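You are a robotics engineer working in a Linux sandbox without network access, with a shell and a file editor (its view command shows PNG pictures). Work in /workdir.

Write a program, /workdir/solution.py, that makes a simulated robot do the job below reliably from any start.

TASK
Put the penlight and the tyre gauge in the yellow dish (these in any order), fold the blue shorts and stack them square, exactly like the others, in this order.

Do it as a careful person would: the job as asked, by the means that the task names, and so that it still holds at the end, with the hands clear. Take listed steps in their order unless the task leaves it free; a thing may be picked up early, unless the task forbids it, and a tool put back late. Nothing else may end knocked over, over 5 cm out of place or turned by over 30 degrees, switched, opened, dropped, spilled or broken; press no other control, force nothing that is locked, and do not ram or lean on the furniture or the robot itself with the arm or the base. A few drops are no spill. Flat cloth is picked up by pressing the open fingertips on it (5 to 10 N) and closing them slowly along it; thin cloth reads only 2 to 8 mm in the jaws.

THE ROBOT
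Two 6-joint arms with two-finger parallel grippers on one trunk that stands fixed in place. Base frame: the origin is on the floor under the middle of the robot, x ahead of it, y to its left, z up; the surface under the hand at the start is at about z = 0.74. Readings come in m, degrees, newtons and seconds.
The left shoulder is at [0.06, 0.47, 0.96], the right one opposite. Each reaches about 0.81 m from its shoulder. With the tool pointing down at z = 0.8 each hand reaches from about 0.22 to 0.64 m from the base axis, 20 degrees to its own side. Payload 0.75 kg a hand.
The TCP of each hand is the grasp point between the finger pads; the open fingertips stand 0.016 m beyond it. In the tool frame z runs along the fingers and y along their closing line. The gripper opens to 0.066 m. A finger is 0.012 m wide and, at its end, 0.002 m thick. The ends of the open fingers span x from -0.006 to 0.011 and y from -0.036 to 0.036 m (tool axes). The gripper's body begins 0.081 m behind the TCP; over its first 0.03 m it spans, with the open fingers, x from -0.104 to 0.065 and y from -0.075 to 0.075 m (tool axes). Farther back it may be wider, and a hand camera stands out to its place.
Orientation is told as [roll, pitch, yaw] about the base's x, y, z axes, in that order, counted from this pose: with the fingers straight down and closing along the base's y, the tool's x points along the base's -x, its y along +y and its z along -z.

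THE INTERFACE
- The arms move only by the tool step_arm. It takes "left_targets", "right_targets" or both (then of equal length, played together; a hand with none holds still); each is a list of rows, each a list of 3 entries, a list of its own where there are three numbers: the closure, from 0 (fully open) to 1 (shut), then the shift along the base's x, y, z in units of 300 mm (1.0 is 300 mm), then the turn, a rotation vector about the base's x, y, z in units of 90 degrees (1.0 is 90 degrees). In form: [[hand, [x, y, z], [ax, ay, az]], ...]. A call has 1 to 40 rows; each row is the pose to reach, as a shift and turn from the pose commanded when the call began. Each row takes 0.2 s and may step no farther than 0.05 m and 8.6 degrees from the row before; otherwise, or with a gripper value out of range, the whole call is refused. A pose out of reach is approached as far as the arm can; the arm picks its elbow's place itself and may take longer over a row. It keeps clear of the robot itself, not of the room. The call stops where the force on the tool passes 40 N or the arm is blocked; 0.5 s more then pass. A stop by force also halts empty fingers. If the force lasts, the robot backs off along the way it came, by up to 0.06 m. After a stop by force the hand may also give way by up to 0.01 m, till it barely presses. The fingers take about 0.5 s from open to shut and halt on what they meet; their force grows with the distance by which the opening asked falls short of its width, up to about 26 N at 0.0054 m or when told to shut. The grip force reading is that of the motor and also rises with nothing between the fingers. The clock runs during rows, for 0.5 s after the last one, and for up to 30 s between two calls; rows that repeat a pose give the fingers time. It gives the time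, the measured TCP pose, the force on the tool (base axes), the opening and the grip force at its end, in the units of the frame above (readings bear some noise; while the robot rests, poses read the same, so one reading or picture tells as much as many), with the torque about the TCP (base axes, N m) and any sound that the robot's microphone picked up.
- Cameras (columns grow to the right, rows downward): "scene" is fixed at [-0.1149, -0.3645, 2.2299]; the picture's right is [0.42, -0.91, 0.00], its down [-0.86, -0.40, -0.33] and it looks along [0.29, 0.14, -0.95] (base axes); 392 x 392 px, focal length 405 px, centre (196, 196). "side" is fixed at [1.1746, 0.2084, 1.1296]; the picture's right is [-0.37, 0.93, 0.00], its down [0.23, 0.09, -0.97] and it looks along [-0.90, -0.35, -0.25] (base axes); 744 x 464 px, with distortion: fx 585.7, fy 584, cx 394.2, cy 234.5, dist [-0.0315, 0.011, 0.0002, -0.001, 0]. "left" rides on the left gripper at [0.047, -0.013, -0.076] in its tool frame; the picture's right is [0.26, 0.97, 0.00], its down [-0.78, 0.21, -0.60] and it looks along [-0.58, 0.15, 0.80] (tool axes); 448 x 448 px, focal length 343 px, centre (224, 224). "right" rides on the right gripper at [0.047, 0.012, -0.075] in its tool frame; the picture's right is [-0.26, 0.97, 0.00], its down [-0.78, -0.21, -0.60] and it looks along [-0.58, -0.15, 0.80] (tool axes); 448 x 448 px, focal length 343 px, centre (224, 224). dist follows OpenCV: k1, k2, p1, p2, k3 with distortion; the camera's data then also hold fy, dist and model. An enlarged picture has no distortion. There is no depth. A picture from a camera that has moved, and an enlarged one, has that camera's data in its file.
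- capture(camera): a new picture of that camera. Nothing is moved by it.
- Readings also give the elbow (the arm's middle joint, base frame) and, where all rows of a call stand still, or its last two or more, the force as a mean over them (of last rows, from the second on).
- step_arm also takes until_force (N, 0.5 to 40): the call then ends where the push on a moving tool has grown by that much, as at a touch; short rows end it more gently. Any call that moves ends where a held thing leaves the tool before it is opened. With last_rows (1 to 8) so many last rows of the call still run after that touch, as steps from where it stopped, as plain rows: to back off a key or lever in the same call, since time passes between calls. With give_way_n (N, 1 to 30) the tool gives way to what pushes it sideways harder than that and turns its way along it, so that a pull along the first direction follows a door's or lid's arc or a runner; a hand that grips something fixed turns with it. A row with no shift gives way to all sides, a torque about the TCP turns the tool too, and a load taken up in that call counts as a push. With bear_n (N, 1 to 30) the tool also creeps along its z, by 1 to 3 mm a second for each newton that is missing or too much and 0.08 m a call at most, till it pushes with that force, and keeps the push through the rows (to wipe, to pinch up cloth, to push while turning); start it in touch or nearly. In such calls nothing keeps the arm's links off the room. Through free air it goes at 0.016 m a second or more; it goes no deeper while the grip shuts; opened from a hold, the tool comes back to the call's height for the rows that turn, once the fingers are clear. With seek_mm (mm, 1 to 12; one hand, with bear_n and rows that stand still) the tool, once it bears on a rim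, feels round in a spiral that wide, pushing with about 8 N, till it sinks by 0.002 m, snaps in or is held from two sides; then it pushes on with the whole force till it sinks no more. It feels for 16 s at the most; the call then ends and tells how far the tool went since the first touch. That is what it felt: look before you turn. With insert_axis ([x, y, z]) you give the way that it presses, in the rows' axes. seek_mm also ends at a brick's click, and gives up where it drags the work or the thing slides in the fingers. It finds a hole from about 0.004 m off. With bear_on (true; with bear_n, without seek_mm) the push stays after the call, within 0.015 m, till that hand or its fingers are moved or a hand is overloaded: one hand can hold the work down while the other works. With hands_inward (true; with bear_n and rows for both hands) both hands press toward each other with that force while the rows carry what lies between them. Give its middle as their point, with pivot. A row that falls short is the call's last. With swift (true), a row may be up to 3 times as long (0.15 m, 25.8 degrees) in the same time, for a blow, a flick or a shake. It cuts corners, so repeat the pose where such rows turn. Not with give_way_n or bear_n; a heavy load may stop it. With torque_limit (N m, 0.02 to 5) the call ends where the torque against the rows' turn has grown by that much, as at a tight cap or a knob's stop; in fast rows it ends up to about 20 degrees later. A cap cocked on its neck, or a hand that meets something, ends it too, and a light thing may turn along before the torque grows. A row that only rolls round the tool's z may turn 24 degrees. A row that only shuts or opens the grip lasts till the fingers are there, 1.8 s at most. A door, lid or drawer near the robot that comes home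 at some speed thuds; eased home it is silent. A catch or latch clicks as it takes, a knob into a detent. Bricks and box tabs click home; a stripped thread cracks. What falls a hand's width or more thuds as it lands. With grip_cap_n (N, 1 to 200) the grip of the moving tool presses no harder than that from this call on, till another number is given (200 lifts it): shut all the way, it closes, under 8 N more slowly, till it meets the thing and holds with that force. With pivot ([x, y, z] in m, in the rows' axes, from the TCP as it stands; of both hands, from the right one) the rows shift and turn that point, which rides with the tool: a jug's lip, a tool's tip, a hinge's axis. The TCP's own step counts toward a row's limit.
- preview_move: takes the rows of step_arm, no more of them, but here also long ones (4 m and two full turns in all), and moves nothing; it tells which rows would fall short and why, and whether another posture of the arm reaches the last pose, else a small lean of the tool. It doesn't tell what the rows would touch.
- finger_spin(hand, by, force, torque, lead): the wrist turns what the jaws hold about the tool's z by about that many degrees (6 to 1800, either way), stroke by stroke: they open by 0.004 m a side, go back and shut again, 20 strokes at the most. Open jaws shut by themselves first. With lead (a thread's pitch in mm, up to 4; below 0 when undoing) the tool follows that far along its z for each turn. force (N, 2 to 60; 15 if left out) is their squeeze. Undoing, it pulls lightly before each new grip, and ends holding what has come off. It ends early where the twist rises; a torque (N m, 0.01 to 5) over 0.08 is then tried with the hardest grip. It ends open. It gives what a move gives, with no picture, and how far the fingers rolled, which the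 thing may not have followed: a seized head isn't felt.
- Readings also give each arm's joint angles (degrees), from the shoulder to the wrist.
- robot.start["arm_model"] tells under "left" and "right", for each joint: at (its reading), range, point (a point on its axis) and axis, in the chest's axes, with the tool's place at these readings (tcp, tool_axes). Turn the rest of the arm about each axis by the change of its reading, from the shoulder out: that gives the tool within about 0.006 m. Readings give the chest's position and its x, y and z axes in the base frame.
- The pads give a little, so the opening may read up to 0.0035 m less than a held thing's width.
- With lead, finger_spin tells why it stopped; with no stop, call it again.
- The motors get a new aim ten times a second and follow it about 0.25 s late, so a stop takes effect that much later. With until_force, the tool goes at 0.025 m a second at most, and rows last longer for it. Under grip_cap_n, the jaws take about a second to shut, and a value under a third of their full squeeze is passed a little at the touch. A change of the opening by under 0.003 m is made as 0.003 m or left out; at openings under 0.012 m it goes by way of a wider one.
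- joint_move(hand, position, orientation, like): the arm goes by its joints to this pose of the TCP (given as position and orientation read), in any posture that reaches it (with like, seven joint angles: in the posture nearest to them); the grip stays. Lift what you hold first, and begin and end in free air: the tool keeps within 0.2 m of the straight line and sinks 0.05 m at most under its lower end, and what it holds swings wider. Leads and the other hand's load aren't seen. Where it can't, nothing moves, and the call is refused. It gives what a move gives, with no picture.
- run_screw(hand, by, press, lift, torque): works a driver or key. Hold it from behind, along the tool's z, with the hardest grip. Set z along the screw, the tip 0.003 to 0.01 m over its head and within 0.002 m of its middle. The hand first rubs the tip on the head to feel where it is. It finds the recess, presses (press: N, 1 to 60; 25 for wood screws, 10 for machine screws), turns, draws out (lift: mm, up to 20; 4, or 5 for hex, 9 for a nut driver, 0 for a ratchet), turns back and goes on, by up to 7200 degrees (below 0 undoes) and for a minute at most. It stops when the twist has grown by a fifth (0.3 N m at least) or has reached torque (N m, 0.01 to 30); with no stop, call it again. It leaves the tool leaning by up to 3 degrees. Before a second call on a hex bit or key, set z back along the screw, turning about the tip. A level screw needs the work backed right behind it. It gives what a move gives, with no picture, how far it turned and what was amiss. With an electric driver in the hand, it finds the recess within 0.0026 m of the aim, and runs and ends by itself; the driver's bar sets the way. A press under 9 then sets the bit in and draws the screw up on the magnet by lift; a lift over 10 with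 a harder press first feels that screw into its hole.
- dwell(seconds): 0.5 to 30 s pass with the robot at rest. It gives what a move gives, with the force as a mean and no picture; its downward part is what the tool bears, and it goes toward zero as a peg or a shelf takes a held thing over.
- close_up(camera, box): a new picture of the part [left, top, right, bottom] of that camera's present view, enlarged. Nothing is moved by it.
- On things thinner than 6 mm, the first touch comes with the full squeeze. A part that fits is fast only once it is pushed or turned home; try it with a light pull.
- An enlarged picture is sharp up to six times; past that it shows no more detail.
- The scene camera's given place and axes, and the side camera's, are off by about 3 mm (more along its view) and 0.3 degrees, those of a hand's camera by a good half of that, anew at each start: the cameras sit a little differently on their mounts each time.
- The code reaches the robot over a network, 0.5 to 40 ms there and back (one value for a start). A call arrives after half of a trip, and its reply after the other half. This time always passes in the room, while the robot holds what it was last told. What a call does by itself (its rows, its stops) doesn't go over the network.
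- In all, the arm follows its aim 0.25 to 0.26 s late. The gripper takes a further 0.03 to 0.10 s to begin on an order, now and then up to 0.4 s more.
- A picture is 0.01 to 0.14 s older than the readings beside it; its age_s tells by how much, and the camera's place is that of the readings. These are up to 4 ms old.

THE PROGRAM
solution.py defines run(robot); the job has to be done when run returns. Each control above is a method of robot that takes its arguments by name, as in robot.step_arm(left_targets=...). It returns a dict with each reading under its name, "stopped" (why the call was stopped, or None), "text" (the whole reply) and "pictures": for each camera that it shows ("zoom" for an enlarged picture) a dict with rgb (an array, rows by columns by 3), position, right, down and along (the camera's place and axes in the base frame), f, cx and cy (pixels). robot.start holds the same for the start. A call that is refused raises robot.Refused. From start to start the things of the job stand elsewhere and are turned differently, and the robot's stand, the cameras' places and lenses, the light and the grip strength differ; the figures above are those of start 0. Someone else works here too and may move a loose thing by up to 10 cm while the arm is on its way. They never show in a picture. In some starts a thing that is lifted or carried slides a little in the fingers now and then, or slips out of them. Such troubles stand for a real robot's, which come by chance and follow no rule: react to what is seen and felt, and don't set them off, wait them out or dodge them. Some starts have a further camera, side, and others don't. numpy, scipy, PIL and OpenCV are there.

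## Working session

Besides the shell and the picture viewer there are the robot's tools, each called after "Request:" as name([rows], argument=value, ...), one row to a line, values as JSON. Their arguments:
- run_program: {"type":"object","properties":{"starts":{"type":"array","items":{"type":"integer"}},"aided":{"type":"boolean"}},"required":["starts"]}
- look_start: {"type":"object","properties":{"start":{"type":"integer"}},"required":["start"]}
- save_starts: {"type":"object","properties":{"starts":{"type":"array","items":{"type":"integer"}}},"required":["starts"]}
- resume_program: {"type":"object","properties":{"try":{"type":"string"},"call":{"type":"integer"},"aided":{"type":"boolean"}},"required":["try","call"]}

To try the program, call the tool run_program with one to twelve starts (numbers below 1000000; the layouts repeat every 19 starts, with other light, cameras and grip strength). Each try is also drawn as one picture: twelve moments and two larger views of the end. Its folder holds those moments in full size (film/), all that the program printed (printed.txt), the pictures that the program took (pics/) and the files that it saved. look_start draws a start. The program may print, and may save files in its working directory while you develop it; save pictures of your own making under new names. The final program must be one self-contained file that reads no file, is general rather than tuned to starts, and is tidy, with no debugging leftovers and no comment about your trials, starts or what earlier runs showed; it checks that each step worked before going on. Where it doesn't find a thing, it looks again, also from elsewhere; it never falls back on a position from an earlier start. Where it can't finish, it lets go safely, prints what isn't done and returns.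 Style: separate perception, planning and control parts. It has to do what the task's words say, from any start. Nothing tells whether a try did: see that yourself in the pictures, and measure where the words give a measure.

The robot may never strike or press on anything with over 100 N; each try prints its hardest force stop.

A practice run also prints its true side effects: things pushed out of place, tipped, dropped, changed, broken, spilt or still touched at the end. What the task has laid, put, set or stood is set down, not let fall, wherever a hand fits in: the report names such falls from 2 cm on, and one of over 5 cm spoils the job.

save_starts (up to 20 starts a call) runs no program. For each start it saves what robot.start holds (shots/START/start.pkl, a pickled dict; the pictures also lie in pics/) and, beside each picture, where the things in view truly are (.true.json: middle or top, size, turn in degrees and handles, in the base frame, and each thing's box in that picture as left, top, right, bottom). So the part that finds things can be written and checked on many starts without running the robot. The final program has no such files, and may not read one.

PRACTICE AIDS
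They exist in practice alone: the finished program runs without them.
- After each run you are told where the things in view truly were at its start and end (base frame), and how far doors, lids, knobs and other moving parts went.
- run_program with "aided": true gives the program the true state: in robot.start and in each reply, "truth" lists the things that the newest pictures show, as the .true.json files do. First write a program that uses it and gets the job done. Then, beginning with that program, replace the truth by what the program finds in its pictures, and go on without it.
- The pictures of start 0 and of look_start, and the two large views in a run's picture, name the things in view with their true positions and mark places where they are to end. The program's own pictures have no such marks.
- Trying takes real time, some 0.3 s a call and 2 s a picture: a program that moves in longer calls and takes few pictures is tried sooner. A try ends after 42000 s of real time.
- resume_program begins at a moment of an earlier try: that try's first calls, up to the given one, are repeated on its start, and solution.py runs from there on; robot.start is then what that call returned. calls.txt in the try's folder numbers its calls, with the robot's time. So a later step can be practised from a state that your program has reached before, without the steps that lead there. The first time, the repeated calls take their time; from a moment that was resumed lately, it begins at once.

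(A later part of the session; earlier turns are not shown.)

```bash
cd /workdir && cat src/e_job.py src/d_things.py; cat dev/wrap.py dev/dbg.py dev/ids.py
```

```text
# ----------------------------------------------------------------------------
# The job as a whole
# ----------------------------------------------------------------------------

class Job:
    """Does the steps in their order, and leaves the pile and the tray where they were."""

    FOLDING_TRIES = 3

    def __init__(self, robot):
        self.failures = (Setback, robot.Refused)
        self.workplace = Workplace(robot)
        self.tidier = Tidier(self.workplace)
        self.tray_home = self.workplace.look_at_tray().frame
        self.pile_home = self.workplace.look_at_pile()
        self.folder = None
        self.pile_fetched = False
        self.stacked = False

    def steps(self):
        return [
            ("the penlight is not in the dish", lambda: self.tidier.put_in_dish("penlight", "tyre gauge")),
            ("the tyre gauge is not in the dish", lambda: self.tidier.put_in_dish("tyre gauge", "penlight")),
            ("the shorts are not folded and stacked", self.fold_and_stack),
            ("the pile is not back in its place", self.return_pile),
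            ("the tray is not back in its place", lambda: self.tidier.slide_tray(self.tray_home)),
            ("the dish does not hold both things at the end", self.check_dish),
        ]

    def attempt(self, step):
        """Does a step, and gives the reason if it fails."""
        try:
            step()
        except self.failures as failure:
            return str(failure)
        return None

    def fold_and_stack(self):
        workplace = self.workplace
        self.tidier.slide_tray(tray_aside(workplace.table, workplace.look_at_tray()))
        dish = workplace.look_for("dish")
        self.folder = Folder(workplace, folding_line(dish))
        aside = pile_aside(workplace.table, workplace.look_at_pile(), dish, self.folder.line)
        self.tidier.slide_pile(aside, 0.03)
        for _ in range(self.FOLDING_TRIES):
            reason = self.attempt(lambda: self.fold_once(stacking_place(workplace.table, dish)))
            if reason is None:
                return
            if self.pile_fetched:
                self.folder.take_off_pile()
                self.tidier.slide_pile(aside, 0.03)
                self.pile_fetched = False
            self.folder.put_down()
        raise Setback(reason)

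    def fold_once(self, stacking_frame):
        folder = self.folder
        folder.take_corner()
        folder.spread_waistband()
        folder.lay_flat()
        folder.halve()
        pack, hold = folder.fold_across(stacking_frame)
        self.pile_fetched = True
        self.tidier.slide_pile(stacking_frame, 0.02)
        folder.lay_on_pile(pack, hold)
        folder.check_stack()
        self.stacked = True

    def return_pile(self):
        self.workplace.look_at_pile()
        if self.stacked:
            self.tidier.push_stack(self.pile_home)
        else:
            self.tidier.slide_pile(self.pile_home, 0.025)

    def check_dish(self):
        self.tidier.put_in_dish("penlight", "tyre gauge")
        self.tidier.put_in_dish("tyre gauge", "penlight")

    def clear_hands(self):
        """Sets down whatever is still held, and takes the hands away."""
        arms, hands = self.workplace.arms, self.workplace.hands
        for hand in HANDS:
            if arms.aim[hand].closure > 0.94:
                if arms.opening(hand) > 0.001:
                    point = hands.fingertips(hand)
                    arms.shift({hand: (self.workplace.ground(point) + 0.02 - point[2]) * UP}, step=0.03)
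                hands.let_go(hand, 0.02)
        arms.park()


def run(robot):
    try:
        job = Job(robot)
    except (Setback, robot.Refused) as failure:
        print(f"Nothing is done: {failure}.")
        return
    for shortcoming, step in job.steps():
        reason = job.attempt(step)
        job.attempt(job.clear_hands)
        if reason:
            print(f"Not done: {shortcoming} ({reason}).")


# ----------------------------------------------------------------------------
# The job: finding things, and the rigid ones
# ----------------------------------------------------------------------------

class Workplace:
    """The robot at the table, and where things were last seen."""

    def __init__(self, robot):
        self.arms = Arms(robot)
        self.hands = Hands(self.arms)
        self.arms.park()
        self.cameras = Cameras(robot, self.arms)
        self.survey = self.cameras.overview()
        self.top, self.warmth = table_patch(self.survey)
        xs, ys = self.survey.points[self.top].T
        near = np.percentile(xs, 0.2) + 0.005
        self.table = Table(near, left=np.percentile(ys, 99.8), right=np.percentile(ys, 0.2), front=max(near + 0.025, 0.26))
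        self.last_seen = {}
        self.tray = None
        self.pile = None

    def on_table(self, view):
        return self.survey.sample(self.top, view.behind(self.survey.z))

    def look_for(self, name):
        """Finds a small thing, first where it was last and then all over the table."""
        patch = largest_patch(self.survey.coloured(LOOKS[name].colour) & self.top)
        hint = self.last_seen.get(name, self.survey.points[patch].mean(axis=0) if patch.any() else None)
        tiles = [(self.table.near + x, self.table.left - y) for x in (0.2, 0.55) for y in (0.3, 0.7, 1.1)]
        looks = [(self.look_from_above, hint, 0.16), (self.look_by_hand, hint, 0.2)] if hint is not None else []
        looks += [(look, tile, 0.3) for look in (self.look_from_above, self.look_by_hand) for tile in tiles]
        for look, centre, half in looks:
            box = look(name, centre, half)
            if box:
                self.last_seen[name] = box.frame.origin
                return box
        raise Setback(f"the {name} is not to be seen")

    def look_from_above(self, name, centre, half):
        self.arms.park()
        view = self.cameras.top_view(centre, half, TABLE + LOOKS[name].height)
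        return find_thing(view, name, self.on_table(view))

    def look_by_hand(self, name, centre, half):
        view = self.view_by_hand(centre, half, TABLE + LOOKS[name].height)
        return find_thing(view, name, self.on_table(view))

    def view_by_hand(self, centre, half, z):
        hand = "left" if centre[1] > 0 else "right"
        position = at((np.clip(centre[0], 0.28, 0.42), centre[1]), TABLE + 0.12 + half)
        self.arms.park([other for other in HANDS if other != hand])
        self.arms.travel({hand: Goal(position, tool_axes(0.0, 18.0, 180.0), 0.0)})
        return self.cameras.hand_view(hand, centre, half, z, half / 150)

    def look_at_tray(self):
        """Finds the tray: where it is expected, or else as the largest grey patch on the left."""
        self.arms.park()
        for search in (self.tray is None, True):
            if search:
                view = self.cameras.overview()
                grey = view.grown(self.top & view.seen & (view.warmth() < 0.6 * self.warmth), -0.04)
                grey = largest_patch(grey & (view.points[..., 1] > self.table.left - 0.6))
                if not grey.any():
                    continue
            centre = view.points[grey].mean(axis=0) if search else self.tray.frame.origin
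            view = self.cameras.top_view(centre, 0.27, TABLE + TRAY_HEIGHT)
            box = find_tray(view, self.warmth, self.on_table(view), self.tray)
            if box:
                self.tray = box
                return box
        raise Setback("the tray is not to be seen")

    def look_at_pile(self, expected=None):
        """Finds the pile: where it is expected, or else as the largest blue patch that is not in the tray."""
        self.arms.park()
        expected = expected or self.pile
        if expected:
            centre = expected.world(PILE_MIDDLE)
        else:
            view = self.cameras.overview()
            patch = largest_patch(view.coloured("blue") & self.top & ~view.within(self.tray.frame.origin, 0.22))
            if view.area(patch) < 0.02:
                raise Setback("the pile is not to be seen")
            centre = view.points[patch].mean(axis=0)
        view = self.cameras.top_view(centre, 0.27, PILE_TOP)
        mask = largest_patch(view.coloured("blue") & view.grown(self.on_table(view), 0.06) & view.within(centre, 0.26))
        face = view.top_face(mask, PILE_TOP - TABLE - 0.01)
        angle = expected.angle if expected else 0.0
        frame, misfit = fit_garment(view, face, FOLDED, (angle - 20, angle, angle + 20))
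        if misfit > 0.02:
            raise Setback("the pile is not to be seen")
        self.pile, self.pile_view, self.pile_mask = frame, view, mask
        return frame

    def ground(self, point):
        return PILE_TOP if self.pile_view.sample(self.pile_mask, point) else TABLE

    def beside_pile(self, view):
        """What shows of the shorts in a scene view; against the pile they do not."""
        pile = self.pile_view.sample(self.pile_view.grown(self.pile_mask, 0.004), view.behind(self.pile_view.z))
        return view.coloured("blue") & ~pile

    def look_at_shorts(self, centre, half=0.33, z=TABLE + 0.01, cell=0.002):
        self.arms.park()
        view = self.cameras.top_view(centre, half, z, cell)
        cloth = largest_patch(self.beside_pile(view) & view.grown(self.on_table(view), 0.01))
        if view.area(cloth) < 0.01:
            raise Setback("the shorts are not where they should be")
        return view, cloth

    def find_shorts(self):
        """The middle of the shorts, wherever they lie on the table."""
        self.arms.park()
        for _ in range(2):
            view = self.cameras.overview()
            cloth = largest_patch(view.grown(self.beside_pile(view) & self.top, -0.01))
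            if view.area(cloth) > 0.004:
                return view.points[cloth].mean(axis=0)
        raise Setback("the shorts are not to be seen")


class Tidier:
    """Puts the small things in the dish and shifts the tray."""

    CARRY_HEIGHT = TABLE + 0.045

    def __init__(self, workplace):
        self.workplace = workplace
        self.arms, self.hands, self.cameras = workplace.arms, workplace.hands, workplace.cameras

    def put_in_dish(self, name, other):
        """Works on until the thing is seen in the dish; the left hand passes on what the right cannot reach."""
        for _ in range(8):
            thing, dish, neighbour = map(self.workplace.look_for, (name, "dish", other))
            if lies_in(thing, dish):
                return
            hand = picking_hand(thing)
            if thing.frame.origin[0] < PLATFORM_EDGE + 0.055:
                self.hands.push(hand, *raking(thing.frame.origin), tips_first=False)
            elif self.pick_up(hand, name, thing.frame):
                relay = relay_place(self.workplace.table, self.workplace.tray, neighbour)
                if hand == "left":
                    self.set_down(hand, relay)
                else:
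                    self.lay_in(dish, place_in_dish(dish, neighbour), relay)
            self.workplace.last_seen[name] = self.arms.position(hand)[:2]
        raise Setback(f"the {name} does not get into the dish")

    def pick_up(self, hand, name, frame):
        ground = self.workplace.ground(frame.origin)
        for _ in range(3):
            self.hands.hover({hand: Pinch(at(frame.origin, ground), frame.angle + 90, 0.052, 45)}, height=0.06, setback=0.025)
            seen = find_thing(self.cameras.hand_view(hand, frame.origin, 0.16, ground + LOOKS[name].height), name)
            if seen is None:
                return False
            moved = distance(seen.frame.origin, frame.origin) > 0.022 or abs(wrapped(seen.frame.angle - frame.angle, 180)) > 12
            frame = seen.frame
            if not moved:
                break
        if not moved and self.hands.lower(hand, at(frame.origin, ground)) < 0.012:
            self.hands.shut([hand])
            if self.hands.holds_thing(hand):
                self.arms.shift({hand: 0.05 * UP}, step=0.025)
                if self.hands.holds_thing(hand):
                    return True
        self.hands.let_go(hand)
        return False

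    def carry(self, hand, frame):
        """Carries the held thing low over the table to a place, and tells whether it is still held."""
        arms = self.arms
        point = at(frame.origin, self.CARRY_HEIGHT)
        axes = arms.orient({hand: point}, {hand:
                                         pinch_options(hand, point, frame.angle + 90, 0, tilt=tilt_of(arms.axes(hand)))})[hand]
        goal = Goal(point - FINGERTIP * axes[:, 2], axes)
        points = way_past(self.workplace.tray, arms.aim[hand].position, goal.position)
        poses = poses_along(hand, arms.aim[hand], goal, points, goal.position[2] + 0.005)
        if arms.move(*({hand: pose} for pose in poses)) and self.hands.holds_thing(hand):
            return True
        if self.hands.holds_thing(hand):
            self.hands.lower(hand, at(arms.position(hand), TABLE + 0.004))
        self.hands.let_go(hand)
        return False

    def set_down(self, hand, frame):
        if self.carry(hand, frame):
            self.hands.lower(hand, at(frame.origin, TABLE + 0.003))
            self.hands.let_go(hand, 0.025)

    def lay_in(self, dish, offset, relay):
        """Lays the held thing in the dish, or back on the table if the dish has gone."""
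        for _ in range(3):
            if not self.carry("right", Frame(dish.frame.world(offset), dish.frame.angle)):
                return
            view = self.cameras.hand_view("right", dish.frame.origin, 0.15, TABLE + LOOKS["dish"].height, 0.0015, True)
            frame = refind_dish(view, dish)
            if frame is None:
                break
            along, across = dish.frame.local(frame.origin)
            if abs(along) < 0.045 and abs(across) < 0.02:
                self.hands.lower("right", at(dish.frame.world(offset + (0, across)), TABLE + 0.009))
                return self.hands.let_go("right")
            dish = dish._replace(frame=frame)
        self.set_down("right", relay)

    def slide_tray(self, goal):
        """Slides the tray to a place by one of its walls."""
        arms, hands = self.arms, self.hands
        for attempt in range(5):
            tray = self.workplace.look_at_tray()
            if distance(tray.frame.origin, goal.origin) < 0.02 + 0.005 * attempt and abs(tray.frame.angle - goal.angle) < 18:
                return
            hold, line = tray_hold(tray, goal)
            wall = at(tray.frame.world(hold), TABLE + TRAY_HEIGHT - 0.018)
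            hands.hover({"left": Pinch(wall, tray.frame.angle + line, 0.036 + 0.007 * attempt, 0)}, height=0.06)
            if hands.lower("left", wall) < 0.01:
                hands.shut(["left"])
                if arms.opening("left") > 0.0008:
                    hands.slide("left", at(goal.world(hold) - wall[:2], 0.003), goal.angle - tray.frame.angle)
                    self.workplace.tray = tray._replace(frame=goal)
            hands.let_go("left", 0.025)
        raise Setback("the tray does not slide to its place")

    def slide_pile(self, goal, tolerance):
        """Drags the pile to a place with a fingertip."""
        dish = self.workplace.look_for("dish")
        for _ in range(6):
            if pile_offset(self.workplace.pile, goal) < tolerance:
                return
            self.hands.drag("right", [at(point, PILE_TOP) for point in plan_drag(self.workplace.pile, goal, dish)])
            self.workplace.look_at_pile(goal)
        raise Setback("the pile does not slide to its place")

    def push_stack(self, goal):
        """Pushes the pile by its sides, which leaves what lies on top alone, and learns where they touch the fingers."""
        workplace, dish, play = self.workplace, self.workplace.look_for("dish"), {}
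        for _ in range(16):
            push = plan_push(workplace.pile, goal, dish)
            if push is None or pile_offset(workplace.pile, goal) < 0.01:
                break
            end = push.start + (push.length + play.get(push.side, -0.008)) * push.way
            reached = self.hands.push(push.hand, at(push.start - PUSH_RUN_UP * push.way, PUSH_HEIGHT), at(end, PUSH_HEIGHT))
            pile = workplace.look_at_pile(Frame(workplace.pile.origin + push.length * push.way, workplace.pile.angle))
            moved = (pile.world(push.hold) - push.start) @ push.way
            play[push.side] = np.clip((reached[:2] - push.start) @ push.way - moved, -0.02, 0.02)
        if distance(workplace.pile.world(PILE_MIDDLE), goal.world(PILE_MIDDLE)) > 0.035 or abs(workplace.pile.angle - goal.angle) > 20:
            raise Setback("the pile does not get back to its place")

def run(robot):
    import traceback
    try: main(Spy(robot))
    except Exception as e:
        log(traceback.format_exc()); print('ERR',repr(e)[:100])

import time,pickle
np.set_printoptions(precision=3,suppress=True,linewidth=200)
LOG=open('log.txt','w',buffering=1); T0=time.time()
def log(*a): print(*a,file=LOG)
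class Spy:
    "robot wrapper that keeps the truth"
    def __init__(s,r): s._r=r; s.start=r.start; s.Refused=r.Refused; s.truth={}; s.keep(r.start); s.n=0; s.last=None
    def keep(s,r):
        for t in sorted(r.get('truth') or [],key=lambda t:t.get('centre',[0,0,0])[2]): s.truth[t['name']]=t
    def __getattr__(s,n):
        def f(**k):
            r=getattr(s._r,n)(**k); s.n+=1
            if n in('capture','close_up'):
                s.keep(r); t=next((t for t in r.get('truth') or [] if t['name']=='blue shorts'),None)
                log(f'#{s.n} {n} {k.get("camera")}',*(('cloth',np.array(t['own_corners']).round(3).tolist(),'neck',t['neck'],'open',t['lies_open'],'top',t['top_z']) if t and k.get('camera') in('scene',) and t['own_corners']!=s.last else ())); s.last=t['own_corners'] if t and k.get('camera')=='scene' else s.last
            return r
        return f
    def cloth(s):
        t=s.truth['blue shorts']; return (*np.array(t['own_corners']),np.array(t['neck']))
_play=Arms._play
def play(s,rows,options):
    import sys
    ok=_play(s,rows,options); f=sys._getframe(1); names=[]
    while f and len(names)<2:
        if f.f_code.co_name not in('<genexpr>','move','shift','carry','set_closure','play','travel','settle'): names.append(f.f_code.co_name)
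        f=f.f_back
    o=f"#{s.robot.n} [{s.readings['clock']:.1f} rt{time.time()-T0:.0f}] {'<'.join(names)}"
    for h in rows[0]: o+=f" | {h[0]} {s.position(h)} e{np.round((s.position(h)-rows[-1][h].position)*1000).astype(int)} F{np.round(s.force(h)).astype(int)} o{s.opening(h)} g{s.grip_force(h):.0f} y{yaw_of(s.axes(h)):.0f} t{np.degrees(np.arccos(min(1,-s.axes(h)[2,2]))):.0f}"
    log(o)
    if not ok:
        for h in rows[0]: log('    joints',h,s.readings.get(h+'_joint angles') or s.readings.get(h+'_joint_angles'))
    for l in s.readings['text'].split('\n'):
        if not l.startswith(('clock','left_','right_','chest','left joints','right joints','stops so far')): log('    >>',l.replace('out of reach, approached as far as the arm can','OOR')[:130])
    return ok
Arms._play=play
def cover(p,P,r=0.04):
    v=TopView(p,P,r,P[2]); return v.coloured('blue')[np.linalg.norm(v.points-P[:2],axis=-1)<r].mean()

def _show(v):
    if isinstance(v,Box): return f'Box({_show(v.frame)} {v.length:.3f}x{v.width:.3f})'
    if isinstance(v,Frame): return f'F({np.asarray(v.origin)} {v.angle:.1f})'
    if isinstance(v,tuple): return '('+', '.join(map(_show,v))+')'
    if isinstance(v,float): return f'{v:.3f}'
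    if isinstance(v,np.ndarray) and v.size>12: return 'arr'
    if isinstance(v,np.ndarray): return str(v.round(3).tolist())
    return str(v)
def spy_on(*names):
    for n in names:
        def w(*a,_f=globals()[n],_n=n,**k):
            v=_f(*a,**k); log('   =',_n,*[x for x in a if isinstance(x,str)],_show(v)); return v
        globals()[n]=w
spy_on('find_thing','refind_dish','find_tray')
IDS={405.3: 0, 307.9: 1, 344.2: 2, 273.0: 3, 291.2: 4, 346.9: 5, 303.9: 6, 283.8: 7, 267.1: 8, 300.0: 9, 302.7: 10, 312.3: 11, 274.3: 12, 330.0: 13, 273.8: 14, 272.1: 15, 279.9: 16, 412.6: 17, 278.9: 18}
```

Request:
run_program(starts=[114,116,117,119,122,123,127,130,115,118,125,132], aided=true)

```text
start 114: the program ran to its end; ended at 447 s after 341 calls; force stops 0; side effects: work shorts on the floor; picture: runs/031_start114/film.png
truly, at the start (base frame, m): penlight middle [0.282, 0.1, 0.751], turned -90.0 degrees; yellow dish inside top [0.32, -0.67, 0.744], turned -90.0 degrees; tyre gauge middle [0.343, 0.278, 0.749], turned -22.0 degrees; blue shorts middle [0.521, 0.103, 0.777], its own corners (two of the hem, then the upper outer ends) [[0.509, 0.058, 0.745], [0.639, 0.064, 0.745], [0.64, 0.168, 0.75], [0.493, 0.197, 0.746]], the middle of its top edge [0.597, 0.122, 0.745], 18% lying open; grey laundry tray middle [0.542, 0.109, 0.762], turned -1.0 degrees
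truly, at the end (base frame, m): penlight middle [0.292, -0.66, 0.755], turned 88.0 degrees; yellow dish inside top [0.319, -0.67, 0.744], turned -90.0 degrees; tyre gauge middle [0.335, -0.665, 0.753], turned 99.0 degrees; blue shorts middle [0.175, 0.209, 0.032], its own corners (two of the hem, then the upper outer ends) [[0.046, 0.308, 0.004], [0.3, 0.023, 0.002], [0.167, 0.038, 0.059], [-0.01, 0.277, 0.002]], the middle of its top edge [0.052, 0.173, 0.05], 31% lying open; yellow dish middle [0.319, -0.67, 0.752], turned -90.0 degrees
Not done: the shorts are not folded and stacked ((no restart)).

start 116: the program ran to its end; ended at 468 s after 349 calls; force stops 2, the hardest at 55 N; side effects: none; picture: runs/031_start116/film.png
truly, at the start (base frame, m): penlight middle [0.461, 0.478, 0.751], turned 80.0 degrees; yellow dish inside top [0.42, -0.37, 0.744], turned -90.0 degrees; tyre gauge middle [0.399, 0.481, 0.749], turned -108.0 degrees; blue shorts middle [0.644, 0.415, 0.777], its own corners (two of the hem, then the upper outer ends) [[0.632, 0.37, 0.745], [0.762, 0.375, 0.745], [0.764, 0.48, 0.75], [0.617, 0.51, 0.746]], the middle of its top edge [0.72, 0.434, 0.745], 18% lying open; yellow dish middle [0.42, -0.37, 0.752], turned -90.0 degrees; folded blue shorts middle [0.68, -0.392, 0.764], turned -88.0 degrees; folded blue shorts middle [0.673, -0.394, 0.748], turned -91.0 degrees
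truly, at the end (base frame, m): penlight middle [0.396, -0.376, 0.755], turned -93.0 degrees; yellow dish inside top [0.417, -0.37, 0.744], turned -90.0 degrees; tyre gauge middle [0.43, -0.358, 0.753], turned 86.0 degrees; blue shorts middle [0.462, -0.03, 0.749], its own corners (two of the hem, then the upper outer ends) [[0.512, -0.272, 0.748], [0.511, -0.247, 0.764], [0.592, 0.128, 0.753], [0.558, 0.157, 0.755]], the middle of its top edge [0.436, 0.185, 0.759], 42% lying open
Not done: the shorts are not folded and stacked ((no restart)).

start 117: the program ran to its end; ended at 257 s after 204 calls; force stops 0; side effects: none; picture: runs/031_start117/film.png
truly, at the start (base frame, m): penlight middle [0.283, 0.304, 0.751], turned 177.0 degrees; yellow dish inside top [0.27, -0.52, 0.744], turned -90.0 degrees; tyre gauge middle [0.39, 0.041, 0.749], turned -26.0 degrees; blue shorts middle [0.49, 0.247, 0.777], its own corners (two of the hem, then the upper outer ends) [[0.488, 0.2, 0.745], [0.614, 0.233, 0.745], [0.594, 0.335, 0.75], [0.444, 0.333, 0.746]], the middle of its top edge [0.561, 0.281, 0.745], 18% lying open; grey laundry tray middle [0.509, 0.257, 0.762], turned 10.0 degrees
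truly, at the end (base frame, m): penlight middle [0.249, -0.536, 0.755], turned -86.0 degrees; yellow dish inside top [0.27, -0.52, 0.744], turned -90.0 degrees; tyre gauge middle [0.282, -0.522, 0.753], turned 90.0 degrees; blue shorts middle [0.481, -0.055, 0.75], its own corners (two of the hem, then the upper outer ends) [[0.249, 0.124, 0.754], [0.243, -0.189, 0.745], [0.701, -0.205, 0.759], [0.677, 0.117, 0.741]], the middle of its top edge [0.667, -0.05, 0.741], 66% lying open; yellow dish middle [0.27, -0.52, 0.752], turned -90.0 degrees
Not done: the shorts are not folded and stacked ((no restart)).

start 119: the program ran to its end; ended at 530 s after 405 calls; force stops 1, the hardest at 40 N; side effects: none; picture: runs/031_start119/film.png
truly, at the start (base frame, m): penlight middle [0.288, 0.385, 0.751], turned 64.0 degrees; yellow dish inside top [0.27, -0.42, 0.744], turned -90.0 degrees; tyre gauge middle [0.374, 0.292, 0.749], turned 168.0 degrees; blue shorts middle [0.468, 0.465, 0.777], its own corners (two of the hem, then the upper outer ends) [[0.458, 0.42, 0.745], [0.588, 0.431, 0.745], [0.585, 0.535, 0.75], [0.437, 0.558, 0.746]], the middle of its top edge [0.543, 0.487, 0.745], 18% lying open; grey laundry tray middle [0.489, 0.472, 0.762], turned 1.0 degrees
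truly, at the end (base frame, m): penlight middle [0.252, -0.433, 0.755], turned -93.0 degrees; yellow dish inside top [0.27, -0.421, 0.744], turned -90.0 degrees; tyre gauge middle [0.288, -0.417, 0.753], turned 87.0 degrees; blue shorts middle [0.358, 0.21, 0.751], its own corners (two of the hem, then the upper outer ends) [[0.431, 0.099, 0.741], [0.356, 0.02, 0.744], [0.549, 0.199, 0.758], [0.52, 0.205, 0.749]], the middle of its top edge [0.511, 0.346, 0.764], 36% lying open; yellow dish middle [0.27, -0.421, 0.752], turned -90.0 degrees
Not done: the shorts are not folded and stacked ((no restart)).

start 122: the program ran to its end; ended at 289 s after 222 calls; force stops 0; side effects: none; picture: runs/031_start122/film.png
truly, at the start (base frame, m): penlight middle [0.438, 0.425, 0.751], turned 111.0 degrees; yellow dish inside top [0.42, -0.37, 0.744], turned -90.0 degrees; tyre gauge middle [0.399, 0.305, 0.749], turned 105.0 degrees; blue shorts middle [0.621, 0.473, 0.777], its own corners (two of the hem, then the upper outer ends) [[0.609, 0.428, 0.745], [0.739, 0.432, 0.745], [0.741, 0.537, 0.75], [0.594, 0.567, 0.746]], the middle of its top edge [0.697, 0.491, 0.745], 18% lying open; grey laundry tray middle [0.642, 0.478, 0.762], turned -2.0 degrees
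truly, at the end (base frame, m): penlight middle [0.395, -0.35, 0.755], turned 88.0 degrees; yellow dish inside top [0.419, -0.37, 0.744], turned -90.0 degrees; tyre gauge middle [0.429, -0.356, 0.753], turned 84.0 degrees; blue shorts middle [0.486, -0.028, 0.749], its own corners (two of the hem, then the upper outer ends) [[0.561, -0.152, 0.751], [0.542, -0.289, 0.741], [0.675, 0.105, 0.76], [0.379, 0.231, 0.742]], the middle of its top edge [0.557, 0.167, 0.742], 59% lying open
Not done: the shorts are not folded and stacked ((no restart)).

start 123: the program ran to its end; ended at 937 s after 640 calls; force stops 0; side effects: work shorts pile was pushed out of place; picture: runs/031_start123/film.png
truly, at the start (base frame, m): penlight middle [0.248, 0.442, 0.751], turned -69.0 degrees; yellow dish inside top [0.27, -0.42, 0.744], turned -90.0 degrees; tyre gauge middle [0.27, 0.209, 0.749], turned -80.0 degrees; blue shorts middle [0.475, 0.473, 0.777], its own corners (two of the hem, then the upper outer ends) [[0.458, 0.43, 0.745], [0.588, 0.419, 0.745], [0.602, 0.523, 0.75], [0.46, 0.571, 0.746]], the middle of its top edge [0.553, 0.482, 0.745], 18% lying open; grey laundry tray middle [0.497, 0.477, 0.762], turned -9.0 degrees
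truly, at the end (base frame, m): penlight middle [0.251, -0.424, 0.755], turned -86.0 degrees; yellow dish inside top [0.27, -0.42, 0.744], turned -90.0 degrees; tyre gauge middle [0.284, -0.419, 0.753], turned -88.0 degrees; blue shorts middle [0.531, -0.271, 0.782], its own corners (two of the hem, then the upper outer ends) [[0.55, -0.4, 0.781], [0.505, -0.424, 0.776], [0.693, -0.327, 0.813], [0.702, -0.347, 0.783]], the middle of its top edge [0.738, -0.202, 0.781], 34% lying open; yellow dish middle [0.27, -0.42, 0.752], turned -90.0 degrees
Not done: the pile is not back in its place (the pile does not get back to its place).

start 127: the program ran to its end; ended at 297 s after 216 calls; force stops 0; side effects: none; picture: runs/031_start127/film.png
truly, at the start (base frame, m): penlight middle [0.425, 0.517, 0.751], turned -106.0 degrees; yellow dish inside top [0.42, -0.37, 0.744], turned -90.0 degrees; tyre gauge middle [0.37, 0.393, 0.749], turned 66.0 degrees; blue shorts middle [0.624, 0.47, 0.777], its own corners (two of the hem, then the upper outer ends) [[0.609, 0.426, 0.745], [0.74, 0.422, 0.745], [0.748, 0.526, 0.75], [0.603, 0.566, 0.746]], the middle of its top edge [0.701, 0.483, 0.745], 18% lying open
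truly, at the end (base frame, m): penlight middle [0.399, -0.36, 0.755], turned 91.0 degrees; yellow dish inside top [0.42, -0.37, 0.744], turned -90.0 degrees; tyre gauge middle [0.434, -0.373, 0.753], turned -88.0 degrees; blue shorts middle [0.555, 0.027, 0.753], its own corners (two of the hem, then the upper outer ends) [[0.391, 0.199, 0.751], [0.433, -0.173, 0.742], [0.686, -0.109, 0.768], [0.715, 0.175, 0.741]], the middle of its top edge [0.715, -0.015, 0.742], 55% lying open
Not done: the shorts are not folded and stacked ((no restart)).

start 130: the program ran to its end; ended at 248 s after 193 calls; force stops 0; side effects: none; picture: runs/031_start130/film.png
truly, at the start (base frame, m): penlight middle [0.319, 0.287, 0.751], turned 78.0 degrees; yellow dish inside top [0.32, -0.47, 0.744], turned -90.0 degrees; tyre gauge middle [0.319, 0.458, 0.749], turned 155.0 degrees; blue shorts middle [0.55, 0.32, 0.777], its own corners (two of the hem, then the upper outer ends) [[0.558, 0.274, 0.745], [0.674, 0.333, 0.745], [0.632, 0.429, 0.75], [0.486, 0.394, 0.746]], the middle of its top edge [0.612, 0.368, 0.745], 18% lying open; grey laundry tray middle [0.567, 0.334, 0.762], turned 23.0 degrees
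truly, at the end (base frame, m): penlight middle [0.298, -0.481, 0.755], turned -82.0 degrees; yellow dish inside top [0.32, -0.47, 0.744], turned -90.0 degrees; tyre gauge middle [0.332, -0.478, 0.753], turned -84.0 degrees; blue shorts middle [0.359, -0.042, 0.737], its own corners (two of the hem, then the upper outer ends) [[0.213, 0.061, 0.567], [0.224, -0.142, 0.704], [0.597, -0.179, 0.751], [0.518, 0.156, 0.745]], the middle of its top edge [0.557, -0.02, 0.742], 59% lying open; yellow dish middle [0.32, -0.47, 0.752], turned -90.0 degrees
Not done: the shorts are not folded and stacked ((no restart)).

start 115: the program ran to its end; ended at 430 s after 340 calls; force stops 0; side effects: none; picture: runs/031_start115/film.png
truly, at the start (base frame, m): penlight middle [0.301, 0.319, 0.751], turned 115.0 degrees; yellow dish inside top [0.27, -0.32, 0.744], turned -90.0 degrees; tyre gauge middle [0.29, 0.574, 0.749], turned 156.0 degrees; blue shorts middle [0.513, 0.505, 0.777], its own corners (two of the hem, then the upper outer ends) [[0.5, 0.46, 0.745], [0.63, 0.462, 0.745], [0.635, 0.566, 0.75], [0.488, 0.6, 0.746]], the middle of its top edge [0.59, 0.521, 0.745], 18% lying open; grey laundry tray middle [0.534, 0.51, 0.762], turned -3.0 degrees; yellow dish middle [0.27, -0.32, 0.752], turned -90.0 degrees; folded blue shorts middle [0.534, -0.274, 0.764], turned -92.0 degrees; folded blue shorts middle [0.525, -0.272, 0.748], turned -95.0 degrees
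truly, at the end (base frame, m): penlight middle [0.256, -0.316, 0.755], turned 82.0 degrees; yellow dish inside top [0.272, -0.321, 0.744], turned -89.0 degrees; tyre gauge middle [0.289, -0.317, 0.753], turned 86.0 degrees; blue shorts middle [0.378, -0.014, 0.754], its own corners (two of the hem, then the upper outer ends) [[0.431, -0.107, 0.772], [0.454, -0.108, 0.758], [0.527, 0.118, 0.749], [0.408, 0.171, 0.751]], the middle of its top edge [0.367, 0.166, 0.753], 37% lying open
Not done: the shorts are not folded and stacked ((no restart)).

start 118: the program ran to its end; ended at 195 s after 169 calls; force stops 0; side effects: none; picture: runs/031_start118/film.png
truly, at the start (base frame, m): penlight middle [0.353, 0.516, 0.751], turned 118.0 degrees; yellow dish inside top [0.37, -0.42, 0.744], turned -90.0 degrees; tyre gauge middle [0.527, 0.224, 0.749], turned -26.0 degrees; blue shorts middle [0.59, 0.456, 0.777], its own corners (two of the hem, then the upper outer ends) [[0.587, 0.41, 0.745], [0.714, 0.441, 0.745], [0.694, 0.544, 0.75], [0.544, 0.543, 0.746]], the middle of its top edge [0.661, 0.489, 0.745], 18% lying open; grey laundry tray middle [0.609, 0.466, 0.762], turned 10.0 degrees
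truly, at the end (base frame, m): penlight middle [0.346, -0.404, 0.755], turned 93.0 degrees; yellow dish inside top [0.369, -0.42, 0.744], turned -90.0 degrees; tyre gauge middle [0.38, -0.416, 0.753], turned -91.0 degrees; blue shorts middle [0.368, 0.01, 0.759], its own corners (two of the hem, then the upper outer ends) [[0.344, -0.147, 0.741], [0.51, -0.164, 0.742], [0.269, 0.116, 0.737], [0.315, 0.248, 0.741]], the middle of its top edge [0.339, 0.181, 0.742], 32% lying open
Not done: the shorts are not folded and stacked ((no restart)).

start 125: the program ran to its end; ended at 436 s after 340 calls; force stops 0; side effects: none; picture: runs/031_start125/film.png
truly, at the start (base frame, m): penlight middle [0.296, 0.329, 0.751], turned 124.0 degrees; yellow dish inside top [0.27, -0.57, 0.744], turned -90.0 degrees; tyre gauge middle [0.268, 0.089, 0.749], turned -159.0 degrees; blue shorts middle [0.495, 0.303, 0.777], its own corners (two of the hem, then the upper outer ends) [[0.477, 0.26, 0.745], [0.607, 0.248, 0.745], [0.622, 0.352, 0.75], [0.48, 0.4, 0.746]], the middle of its top edge [0.573, 0.311, 0.745], 18% lying open; grey laundry tray middle [0.516, 0.306, 0.762], turned -9.0 degrees
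truly, at the end (base frame, m): penlight middle [0.251, -0.582, 0.755], turned -79.0 degrees; yellow dish inside top [0.27, -0.57, 0.744], turned -90.0 degrees; tyre gauge middle [0.287, -0.574, 0.753], turned -81.0 degrees; blue shorts middle [0.379, -0.007, 0.75], its own corners (two of the hem, then the upper outer ends) [[0.5, -0.23, 0.744], [0.541, -0.168, 0.747], [0.422, 0.182, 0.767], [0.377, 0.204, 0.753]], the middle of its top edge [0.269, 0.18, 0.756], 45% lying open; yellow dish middle [0.27, -0.57, 0.752], turned -90.0 degrees
Not done: the shorts are not folded and stacked ((no restart)).

start 132: the program ran to its end; ended at 314 s after 233 calls; force stops 0; side effects: work shorts is still touched; picture: runs/031_start132/film.png
truly, at the start (base frame, m): penlight middle [0.245, 0.14, 0.751], turned 156.0 degrees; yellow dish inside top [0.27, -0.62, 0.744], turned -90.0 degrees; tyre gauge middle [0.244, 0.372, 0.749], turned 61.0 degrees; blue shorts middle [0.448, 0.265, 0.777], its own corners (two of the hem, then the upper outer ends) [[0.432, 0.221, 0.745], [0.563, 0.217, 0.745], [0.572, 0.321, 0.75], [0.427, 0.361, 0.746]], the middle of its top edge [0.525, 0.278, 0.745], 18% lying open; grey laundry tray middle [0.469, 0.269, 0.762], turned -6.0 degrees
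truly, at the end (base frame, m): penlight middle [0.248, -0.628, 0.755], turned -85.0 degrees; yellow dish inside top [0.27, -0.62, 0.744], turned -90.0 degrees; tyre gauge middle [0.281, -0.614, 0.753], turned 95.0 degrees; blue shorts middle [0.337, -0.021, 0.755], its own corners (two of the hem, then the upper outer ends) [[0.197, -0.044, 0.742], [0.188, -0.041, 0.76], [0.495, -0.193, 0.767], [0.516, 0.139, 0.753]], the middle of its top edge [0.55, -0.043, 0.742], 46% lying open; yellow dish middle [0.27, -0.62, 0.752], turned -90.0 degrees
Not done: the shorts are not folded and stacked ((no restart)).
```

```bash
cd /workdir; for d in runs/031_start*; do echo "== $d"; grep -E "STAGE|SETBACK|RES|Traceback|Error" $d/log.txt | tr '\n' ';' | sed 's/STAGE //g' | cut -c1-1500; echo; done; cat dev/stages.py; cat dev/lg.sh
```

```text
== runs/031_start114
room;corner;hung;line;halved;exp;RES 0 fast [12, 12] L0 [0.355 0.464] top 0.001 gather [14 26] l: 8.7/22 6.7/18 6.7/17 r: 7.6/20 6.9/19 6.6/18;RES 1 base [12, 13] L0 [0.346 0.443] top 0.002 gather [ 3 19] l: 6.9/16 6.6/16 6.6/16 r: 9.2/22 7.6/18 7.4/18;RES 2 soft [11, 5] L0 [0.342 0.442] top 0.0 gather [18 27] l: 8.3/22 7.8/21 7.8/21 r: 6.9/19 6.6/18 6.4/18;RES 3 hard [19, 19] L0 [0.352 0.435] top 0.001 gather [13 24] l: 10.4/21 9.7/20 6.6/13 r: 7.1/15 6.6/14 6.4/14;RES 4 wide [12, 2] L0 [0.34 0.43] top -0.001 gather [28 32] l: 9.0/23 7.8/21 7.8/19 r: 7.6/13 7.1/12 7.1/12;RES 5 narrow [15, 12] L0 [0.324 0.419] top -0.001 gather [ 2 13] l: 4.3/22 4.2/22 4.2/22 r: 7.7/16 7.1/14 6.9/14;halved2;packed;SETBACK the shorts are not folded neatly;SETBACK (no restart);push;pushed;end;

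== runs/031_start115
room;corner;hung;line;halved;exp;RES 0 narrow [14, 12] L0 [0.475 0.457] top 0.001 gather [ 9 12] l: 6.7/20 3.4/33 3.4/33 r: 2.0/33 2.0/33 2.0/33;RES 1 slow [11, 18] L0 [0.464 0.423] top -0.005 gather [16 12] l: 9.7/23 7.0/28 7.0/28 r: 4.3/32 4.1/30 4.1/31;RES 2 wide [11, 14] L0 [0.46  0.419] top -0.008 gather [28 10] l: 6.1/27 5.9/25 5.9/25 r: 4.1/31 4.0/31 4.0/31;RES 3 twice [11, 11] L0 [0.438 0.406] top -0.007 gather [ 9 12] l: 6.7/29 6.7/29 6.7/28 r: 4.3/31 4.1/30 4.1/30;RES 4 hard [19, 20] L0 [0.436 0.394] top -0.004 gather [21  5] l: 10.4/23 8.3/25 8.3/26 r: 3.8/33 3.6/33 3.8/33;RES 5 soft [10, 18] L0 [0.408 0.38 ] top -0.004 gather [9 9] l: 6.1/30 5.9/29 5.9/29 r: 4.0/33 3.8/33 3.8/33;halved2;SETBACK the shorts are not halved neatly;SETBACK (no restart);push;pushed;end;

== runs/031_start116
room;corner;hung;line;halved;exp;RES 0 hard [21, 12] L0 [0.474 0.468] top -0.033 gather [20 27] l: 4.8/31 3.9/31 3.4/31 r: 3.4/31 3.4/31 3.4/31;RES 1 slow [27, 21] L0 [0.472 0.453] top -0.03 gather [23 26] l: 4.8/31 4.5/32 4.5/31 r: 3.9/24 3.9/24 3.9/24;RES 2 twice [12, 11] L0 [0.466 0.427] top -0.033 gather [14 19] l: 3.9/31 3.9/32 3.9/31 r: 2.2/31 2.2/30 2.2/31;RES 3 wide [12, 12] L0 [0.462 0.415] top -0.018 gather [18 16] l: 6.7/16 6.2/16 6.2/15 r: 8.1/21 5.0/31 5.0/31;RES 4 fast [15, 12] L0 [0.438 0.396] top -0.019 gather [-8 -7] l: 0.0/24 0.0/24 0.0/24 r: 2.2/29 2.2/28 2.2/28;RES 5 narrow [13, 10] L0 [0.435 0.392] top -0.013 gather [2 6] l: 6.2/20 5.0/32 4.8/31 r: 6.4/17 6.4/17 6.4/17;halved2;SETBACK the shorts are not halved neatly;SETBACK (no restart);push;pushed;end;

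== runs/031_start117
room;corner;hung;SETBACK the legs' ends are not caught;SETBACK (no restart);push;pushed;end;

== runs/031_start118
room;corner;SETBACK the waistband is not found;SETBACK (no restart);push;pushed;end;

== runs/031_start119
room;corner;hung;line;halved;exp;RES 0 slow [12, 12] L0 [0.459 0.461] top -0.025 gather [13 27] l: 4.7/32 4.7/34 4.3/33 r: 4.0/26 4.0/26 3.6/26;RES 1 narrow [10, 10] L0 [0.475 0.452] top -0.019 gather [ 6 21] l: 2.5/33 2.2/34 2.2/33 r: 4.0/28 4.0/28 4.0/28;RES 2 hard [21, 19] L0 [0.484 0.441] top -0.012 gather [22 21] l: 6.8/25 5.4/23 5.0/23 r: 7.6/27 6.8/28 6.8/28;RES 3 fast [10, 14] L0 [0.478 0.426] top -0.01 gather [16 30] l: 5.0/21 4.3/32 4.3/33 r: 5.0/33 4.7/33 4.7/33;RES 4 twice [10, 13] L0 [0.479 0.426] top -0.006 gather [ 9 17] l: 7.2/26 3.2/32 3.2/32 r: 2.9/33 2.9/33 2.9/33;RES 5 base [8, 12] L0 [0.464 0.41 ] top -0.008 gather [ 1 17] l: 9.4/24 8.3/26 7.9/26 r: 4.3/27 4.3/27 4.3/26;halved2;packed;SETBACK the shorts are not folded neatly;SETBACK (no restart);push;pushed;end;

== runs/031_start122
room;corner;hung;line;halved;SETBACK the shorts are not halved neatly;SETBACK (no restart);push;pushed;end;

== runs/031_start123
room;corner;hung;line;halved;exp;RES 0 hard [20, 22] L0 [0.479 0.464] top -0.041 gather [29 35] l: 7.4/16 6.5/14 6.5/13 r: 11.0/20 9.8/20 9.8/20;RES 1 slow [12, 12] L0 [0.446 0.428] top -0.042 gather [26 32] l: 10.8/19 6.7/11 6.5/10 r: 10.8/19 9.6/16 9.4/16;RES 2 narrow [11, 11] L0 [0.449 0.429] top -0.04 gather [ 9 12] l: 10.3/19 6.2/11 6.0/11 r: 9.1/20 7.9/19 7.9/20;RES 3 wide [10, 12] L0 [0.468 0.443] top -0.04 gather [27 36] l: 10.8/20 7.4/14 7.2/15 r: 7.7/19 7.2/18 7.2/18;RES 4 soft [8, 10] L0 [0.461 0.434] top -0.04 gather [17 24] l: 7.7/18 7.4/18 7.2/18 r: 7.7/10 7.4/11 6.7/20;RES 5 base [11, 14] L0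 [0.441 0.413] top -0.038 gather [7 6] l: 8.6/20 7.9/19 7.7/18 r: 8.4/20 6.0/15 5.5/20;halved2;packed;fetched;stacked;push;SETBACK the pile does not get back to its place;end;

== runs/031_start125
room;corner;hung;line;halved;exp;RES 0 narrow [11, 14] L0 [0.478 0.461] top -0.027 gather [21 29] l: 3.4/33 3.4/33 3.4/33 r: 4.2/28 3.4/26 3.4/27;RES 1 twice [12, 10] L0 [0.471 0.45 ] top -0.029 gather [12 41] l: 8.7/27 4.6/33 4.6/33 r: 3.8/30 3.8/31 3.8/30;RES 2 slow [14, 11] L0 [0.465 0.414] top -0.028 gather [13 21] l: 3.8/34 3.8/33 3.8/34 r: 6.8/28 6.8/28 6.8/29;RES 3 fast [11, 10] L0 [0.455 0.4  ] top -0.027 gather [ 6 19] l: 4.6/4 2.7/33 2.7/33 r: 8.4/30 6.1/24 6.1/23;RES 4 hard [19, 18] L0 [0.47  0.398] top -0.029 gather [27 27] l: 9.1/25 7.2/26 7.2/26 r: 7.2/27 6.8/29 6.8/29;RES 5 soft [7, 7] L0 [0.433 0.366] top -0.028 gather [-3 12] l: 3.4/33 3.4/34 3.4/33 r: 5.3/28 5.3/29 5.3/28;halved2;SETBACK the shorts are not halved neatly;SETBACK (no restart);push;pushed;end;

== runs/031_start127
room;corner;hung;SETBACK the shorts do not lie flat;SETBACK (no restart);push;pushed;end;

== runs/031_start130
room;corner;hung;SETBACK the left hand does not reach [ 0.53 -0.02  0.76];SETBACK (no restart);push;pushed;end;

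== runs/031_start132
room;corner;hung;SETBACK only one leg is held;SETBACK (no restart);push;pushed;end;

# stages.py RUN size stage... : top views of the scene zooms that belong to given stages, one row per start
exec(open('/workdir/dev/lib.py').read())
def pics_of(d):
    "(call number, camera, file) for each picture that the program took"
    L=open(d+'/log.txt').read().split('\n'); fs=[f for f in sorted(glob.glob(d+'/pics/*.png')) if not os.path.basename(f).startswith('000')]
    out=[]; stage='start'; last=''
    for i,l in enumerate(L):
        if l.startswith('STAGE'): stage=l.split()[1]
        m=re.match(r'#(\d+) (capture|close_up) (\w+)',l)
        if m: out.append(dict(n=int(m[1]),cam='zoom' if m[2]=='close_up' else m[3],stage=stage,file=fs[len(out)],after=last,next=L[i+1],line=l))
        m=re.match(r'#\d+ \[[^\]]*\] (\S+)',l)
        if m: last=m[1]
    return out
def runs(r): return [d for x in r.split(',') for d in sorted(glob.glob(f'/workdir/runs/{x}' if 'start' in x else f'/workdir/runs/{x}*'))]
def zoom_view(p,half=None,z=TABLE+0.005,cell=0.002):
    c=p['position']+(lambda d:d*(z-p['position'][2])/d[2])(p['along']+(p['rgb'].shape[1]/2-p['cx'])/p['f']*p['right']+(p['rgb'].shape[0]/2-p['cy'])/p['f']*p['down'])
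    return TopView(p,c[:2],half or 0.33,z,cell)
if __name__=='__main__':
    S=int(sys.argv[2]); ncol=int(sys.argv[3]); ims=[]
    for d in runs(sys.argv[1]):
        P=pics_of(d); row=[]
        for spec in sys.argv[4:]:
            st,cam,k=spec.split(':'); sel=[q for q in P if q['stage']==st and q['cam']==cam]
            try: q=sel[int(k)]
            except IndexError: row.append(np.zeros((S,S,3),np.uint8)); continue
            p=pic(q['file']); t=f"{d.split('start')[1]} {st} #{q['n']}"
            if cam=='zoom': row.append(show(zoom_view(p),txt=t,size=S))
            else:
                i=cv2.resize(p['rgb'],(S,S),interpolation=cv2.INTER_AREA); i=np.clip(i*(245/max(np.percentile(i,98),120)),0,255).astype(np.uint8); cv2.putText(i,t,(2,12),0,0.42,(255,0,0),1); row.append(i)
        if any(r.any() for r in row): ims+=row
    save(grid(ims,ncol),'a')
#!/bin/bash
# lg.sh RUN_startS from to [width]
sed -n "/$2/,/$3/p" /workdir/runs/$1/log.txt | sed 's/ rt[0-9]*//; s/\[ */[/g; s/  */ /g; s/0\.\([0-9]\)/.\1/g; s/^\(#[0-9]*\) \[[0-9.]*\]/\1/; s/ *\]/]/g' | cut -c1-${4:-200}
```

```bash
cd /workdir && python3 dev/stages.py 031 230 5 corner:zoom:-1 hung:zoom:0 hung:zoom:-1 halved:zoom:0 halved2:zoom:0 && python3 -c "
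from PIL import Image; print(Image.open('/workdir/view/a.png').size)"
```

```text
(1150, 2760)
```

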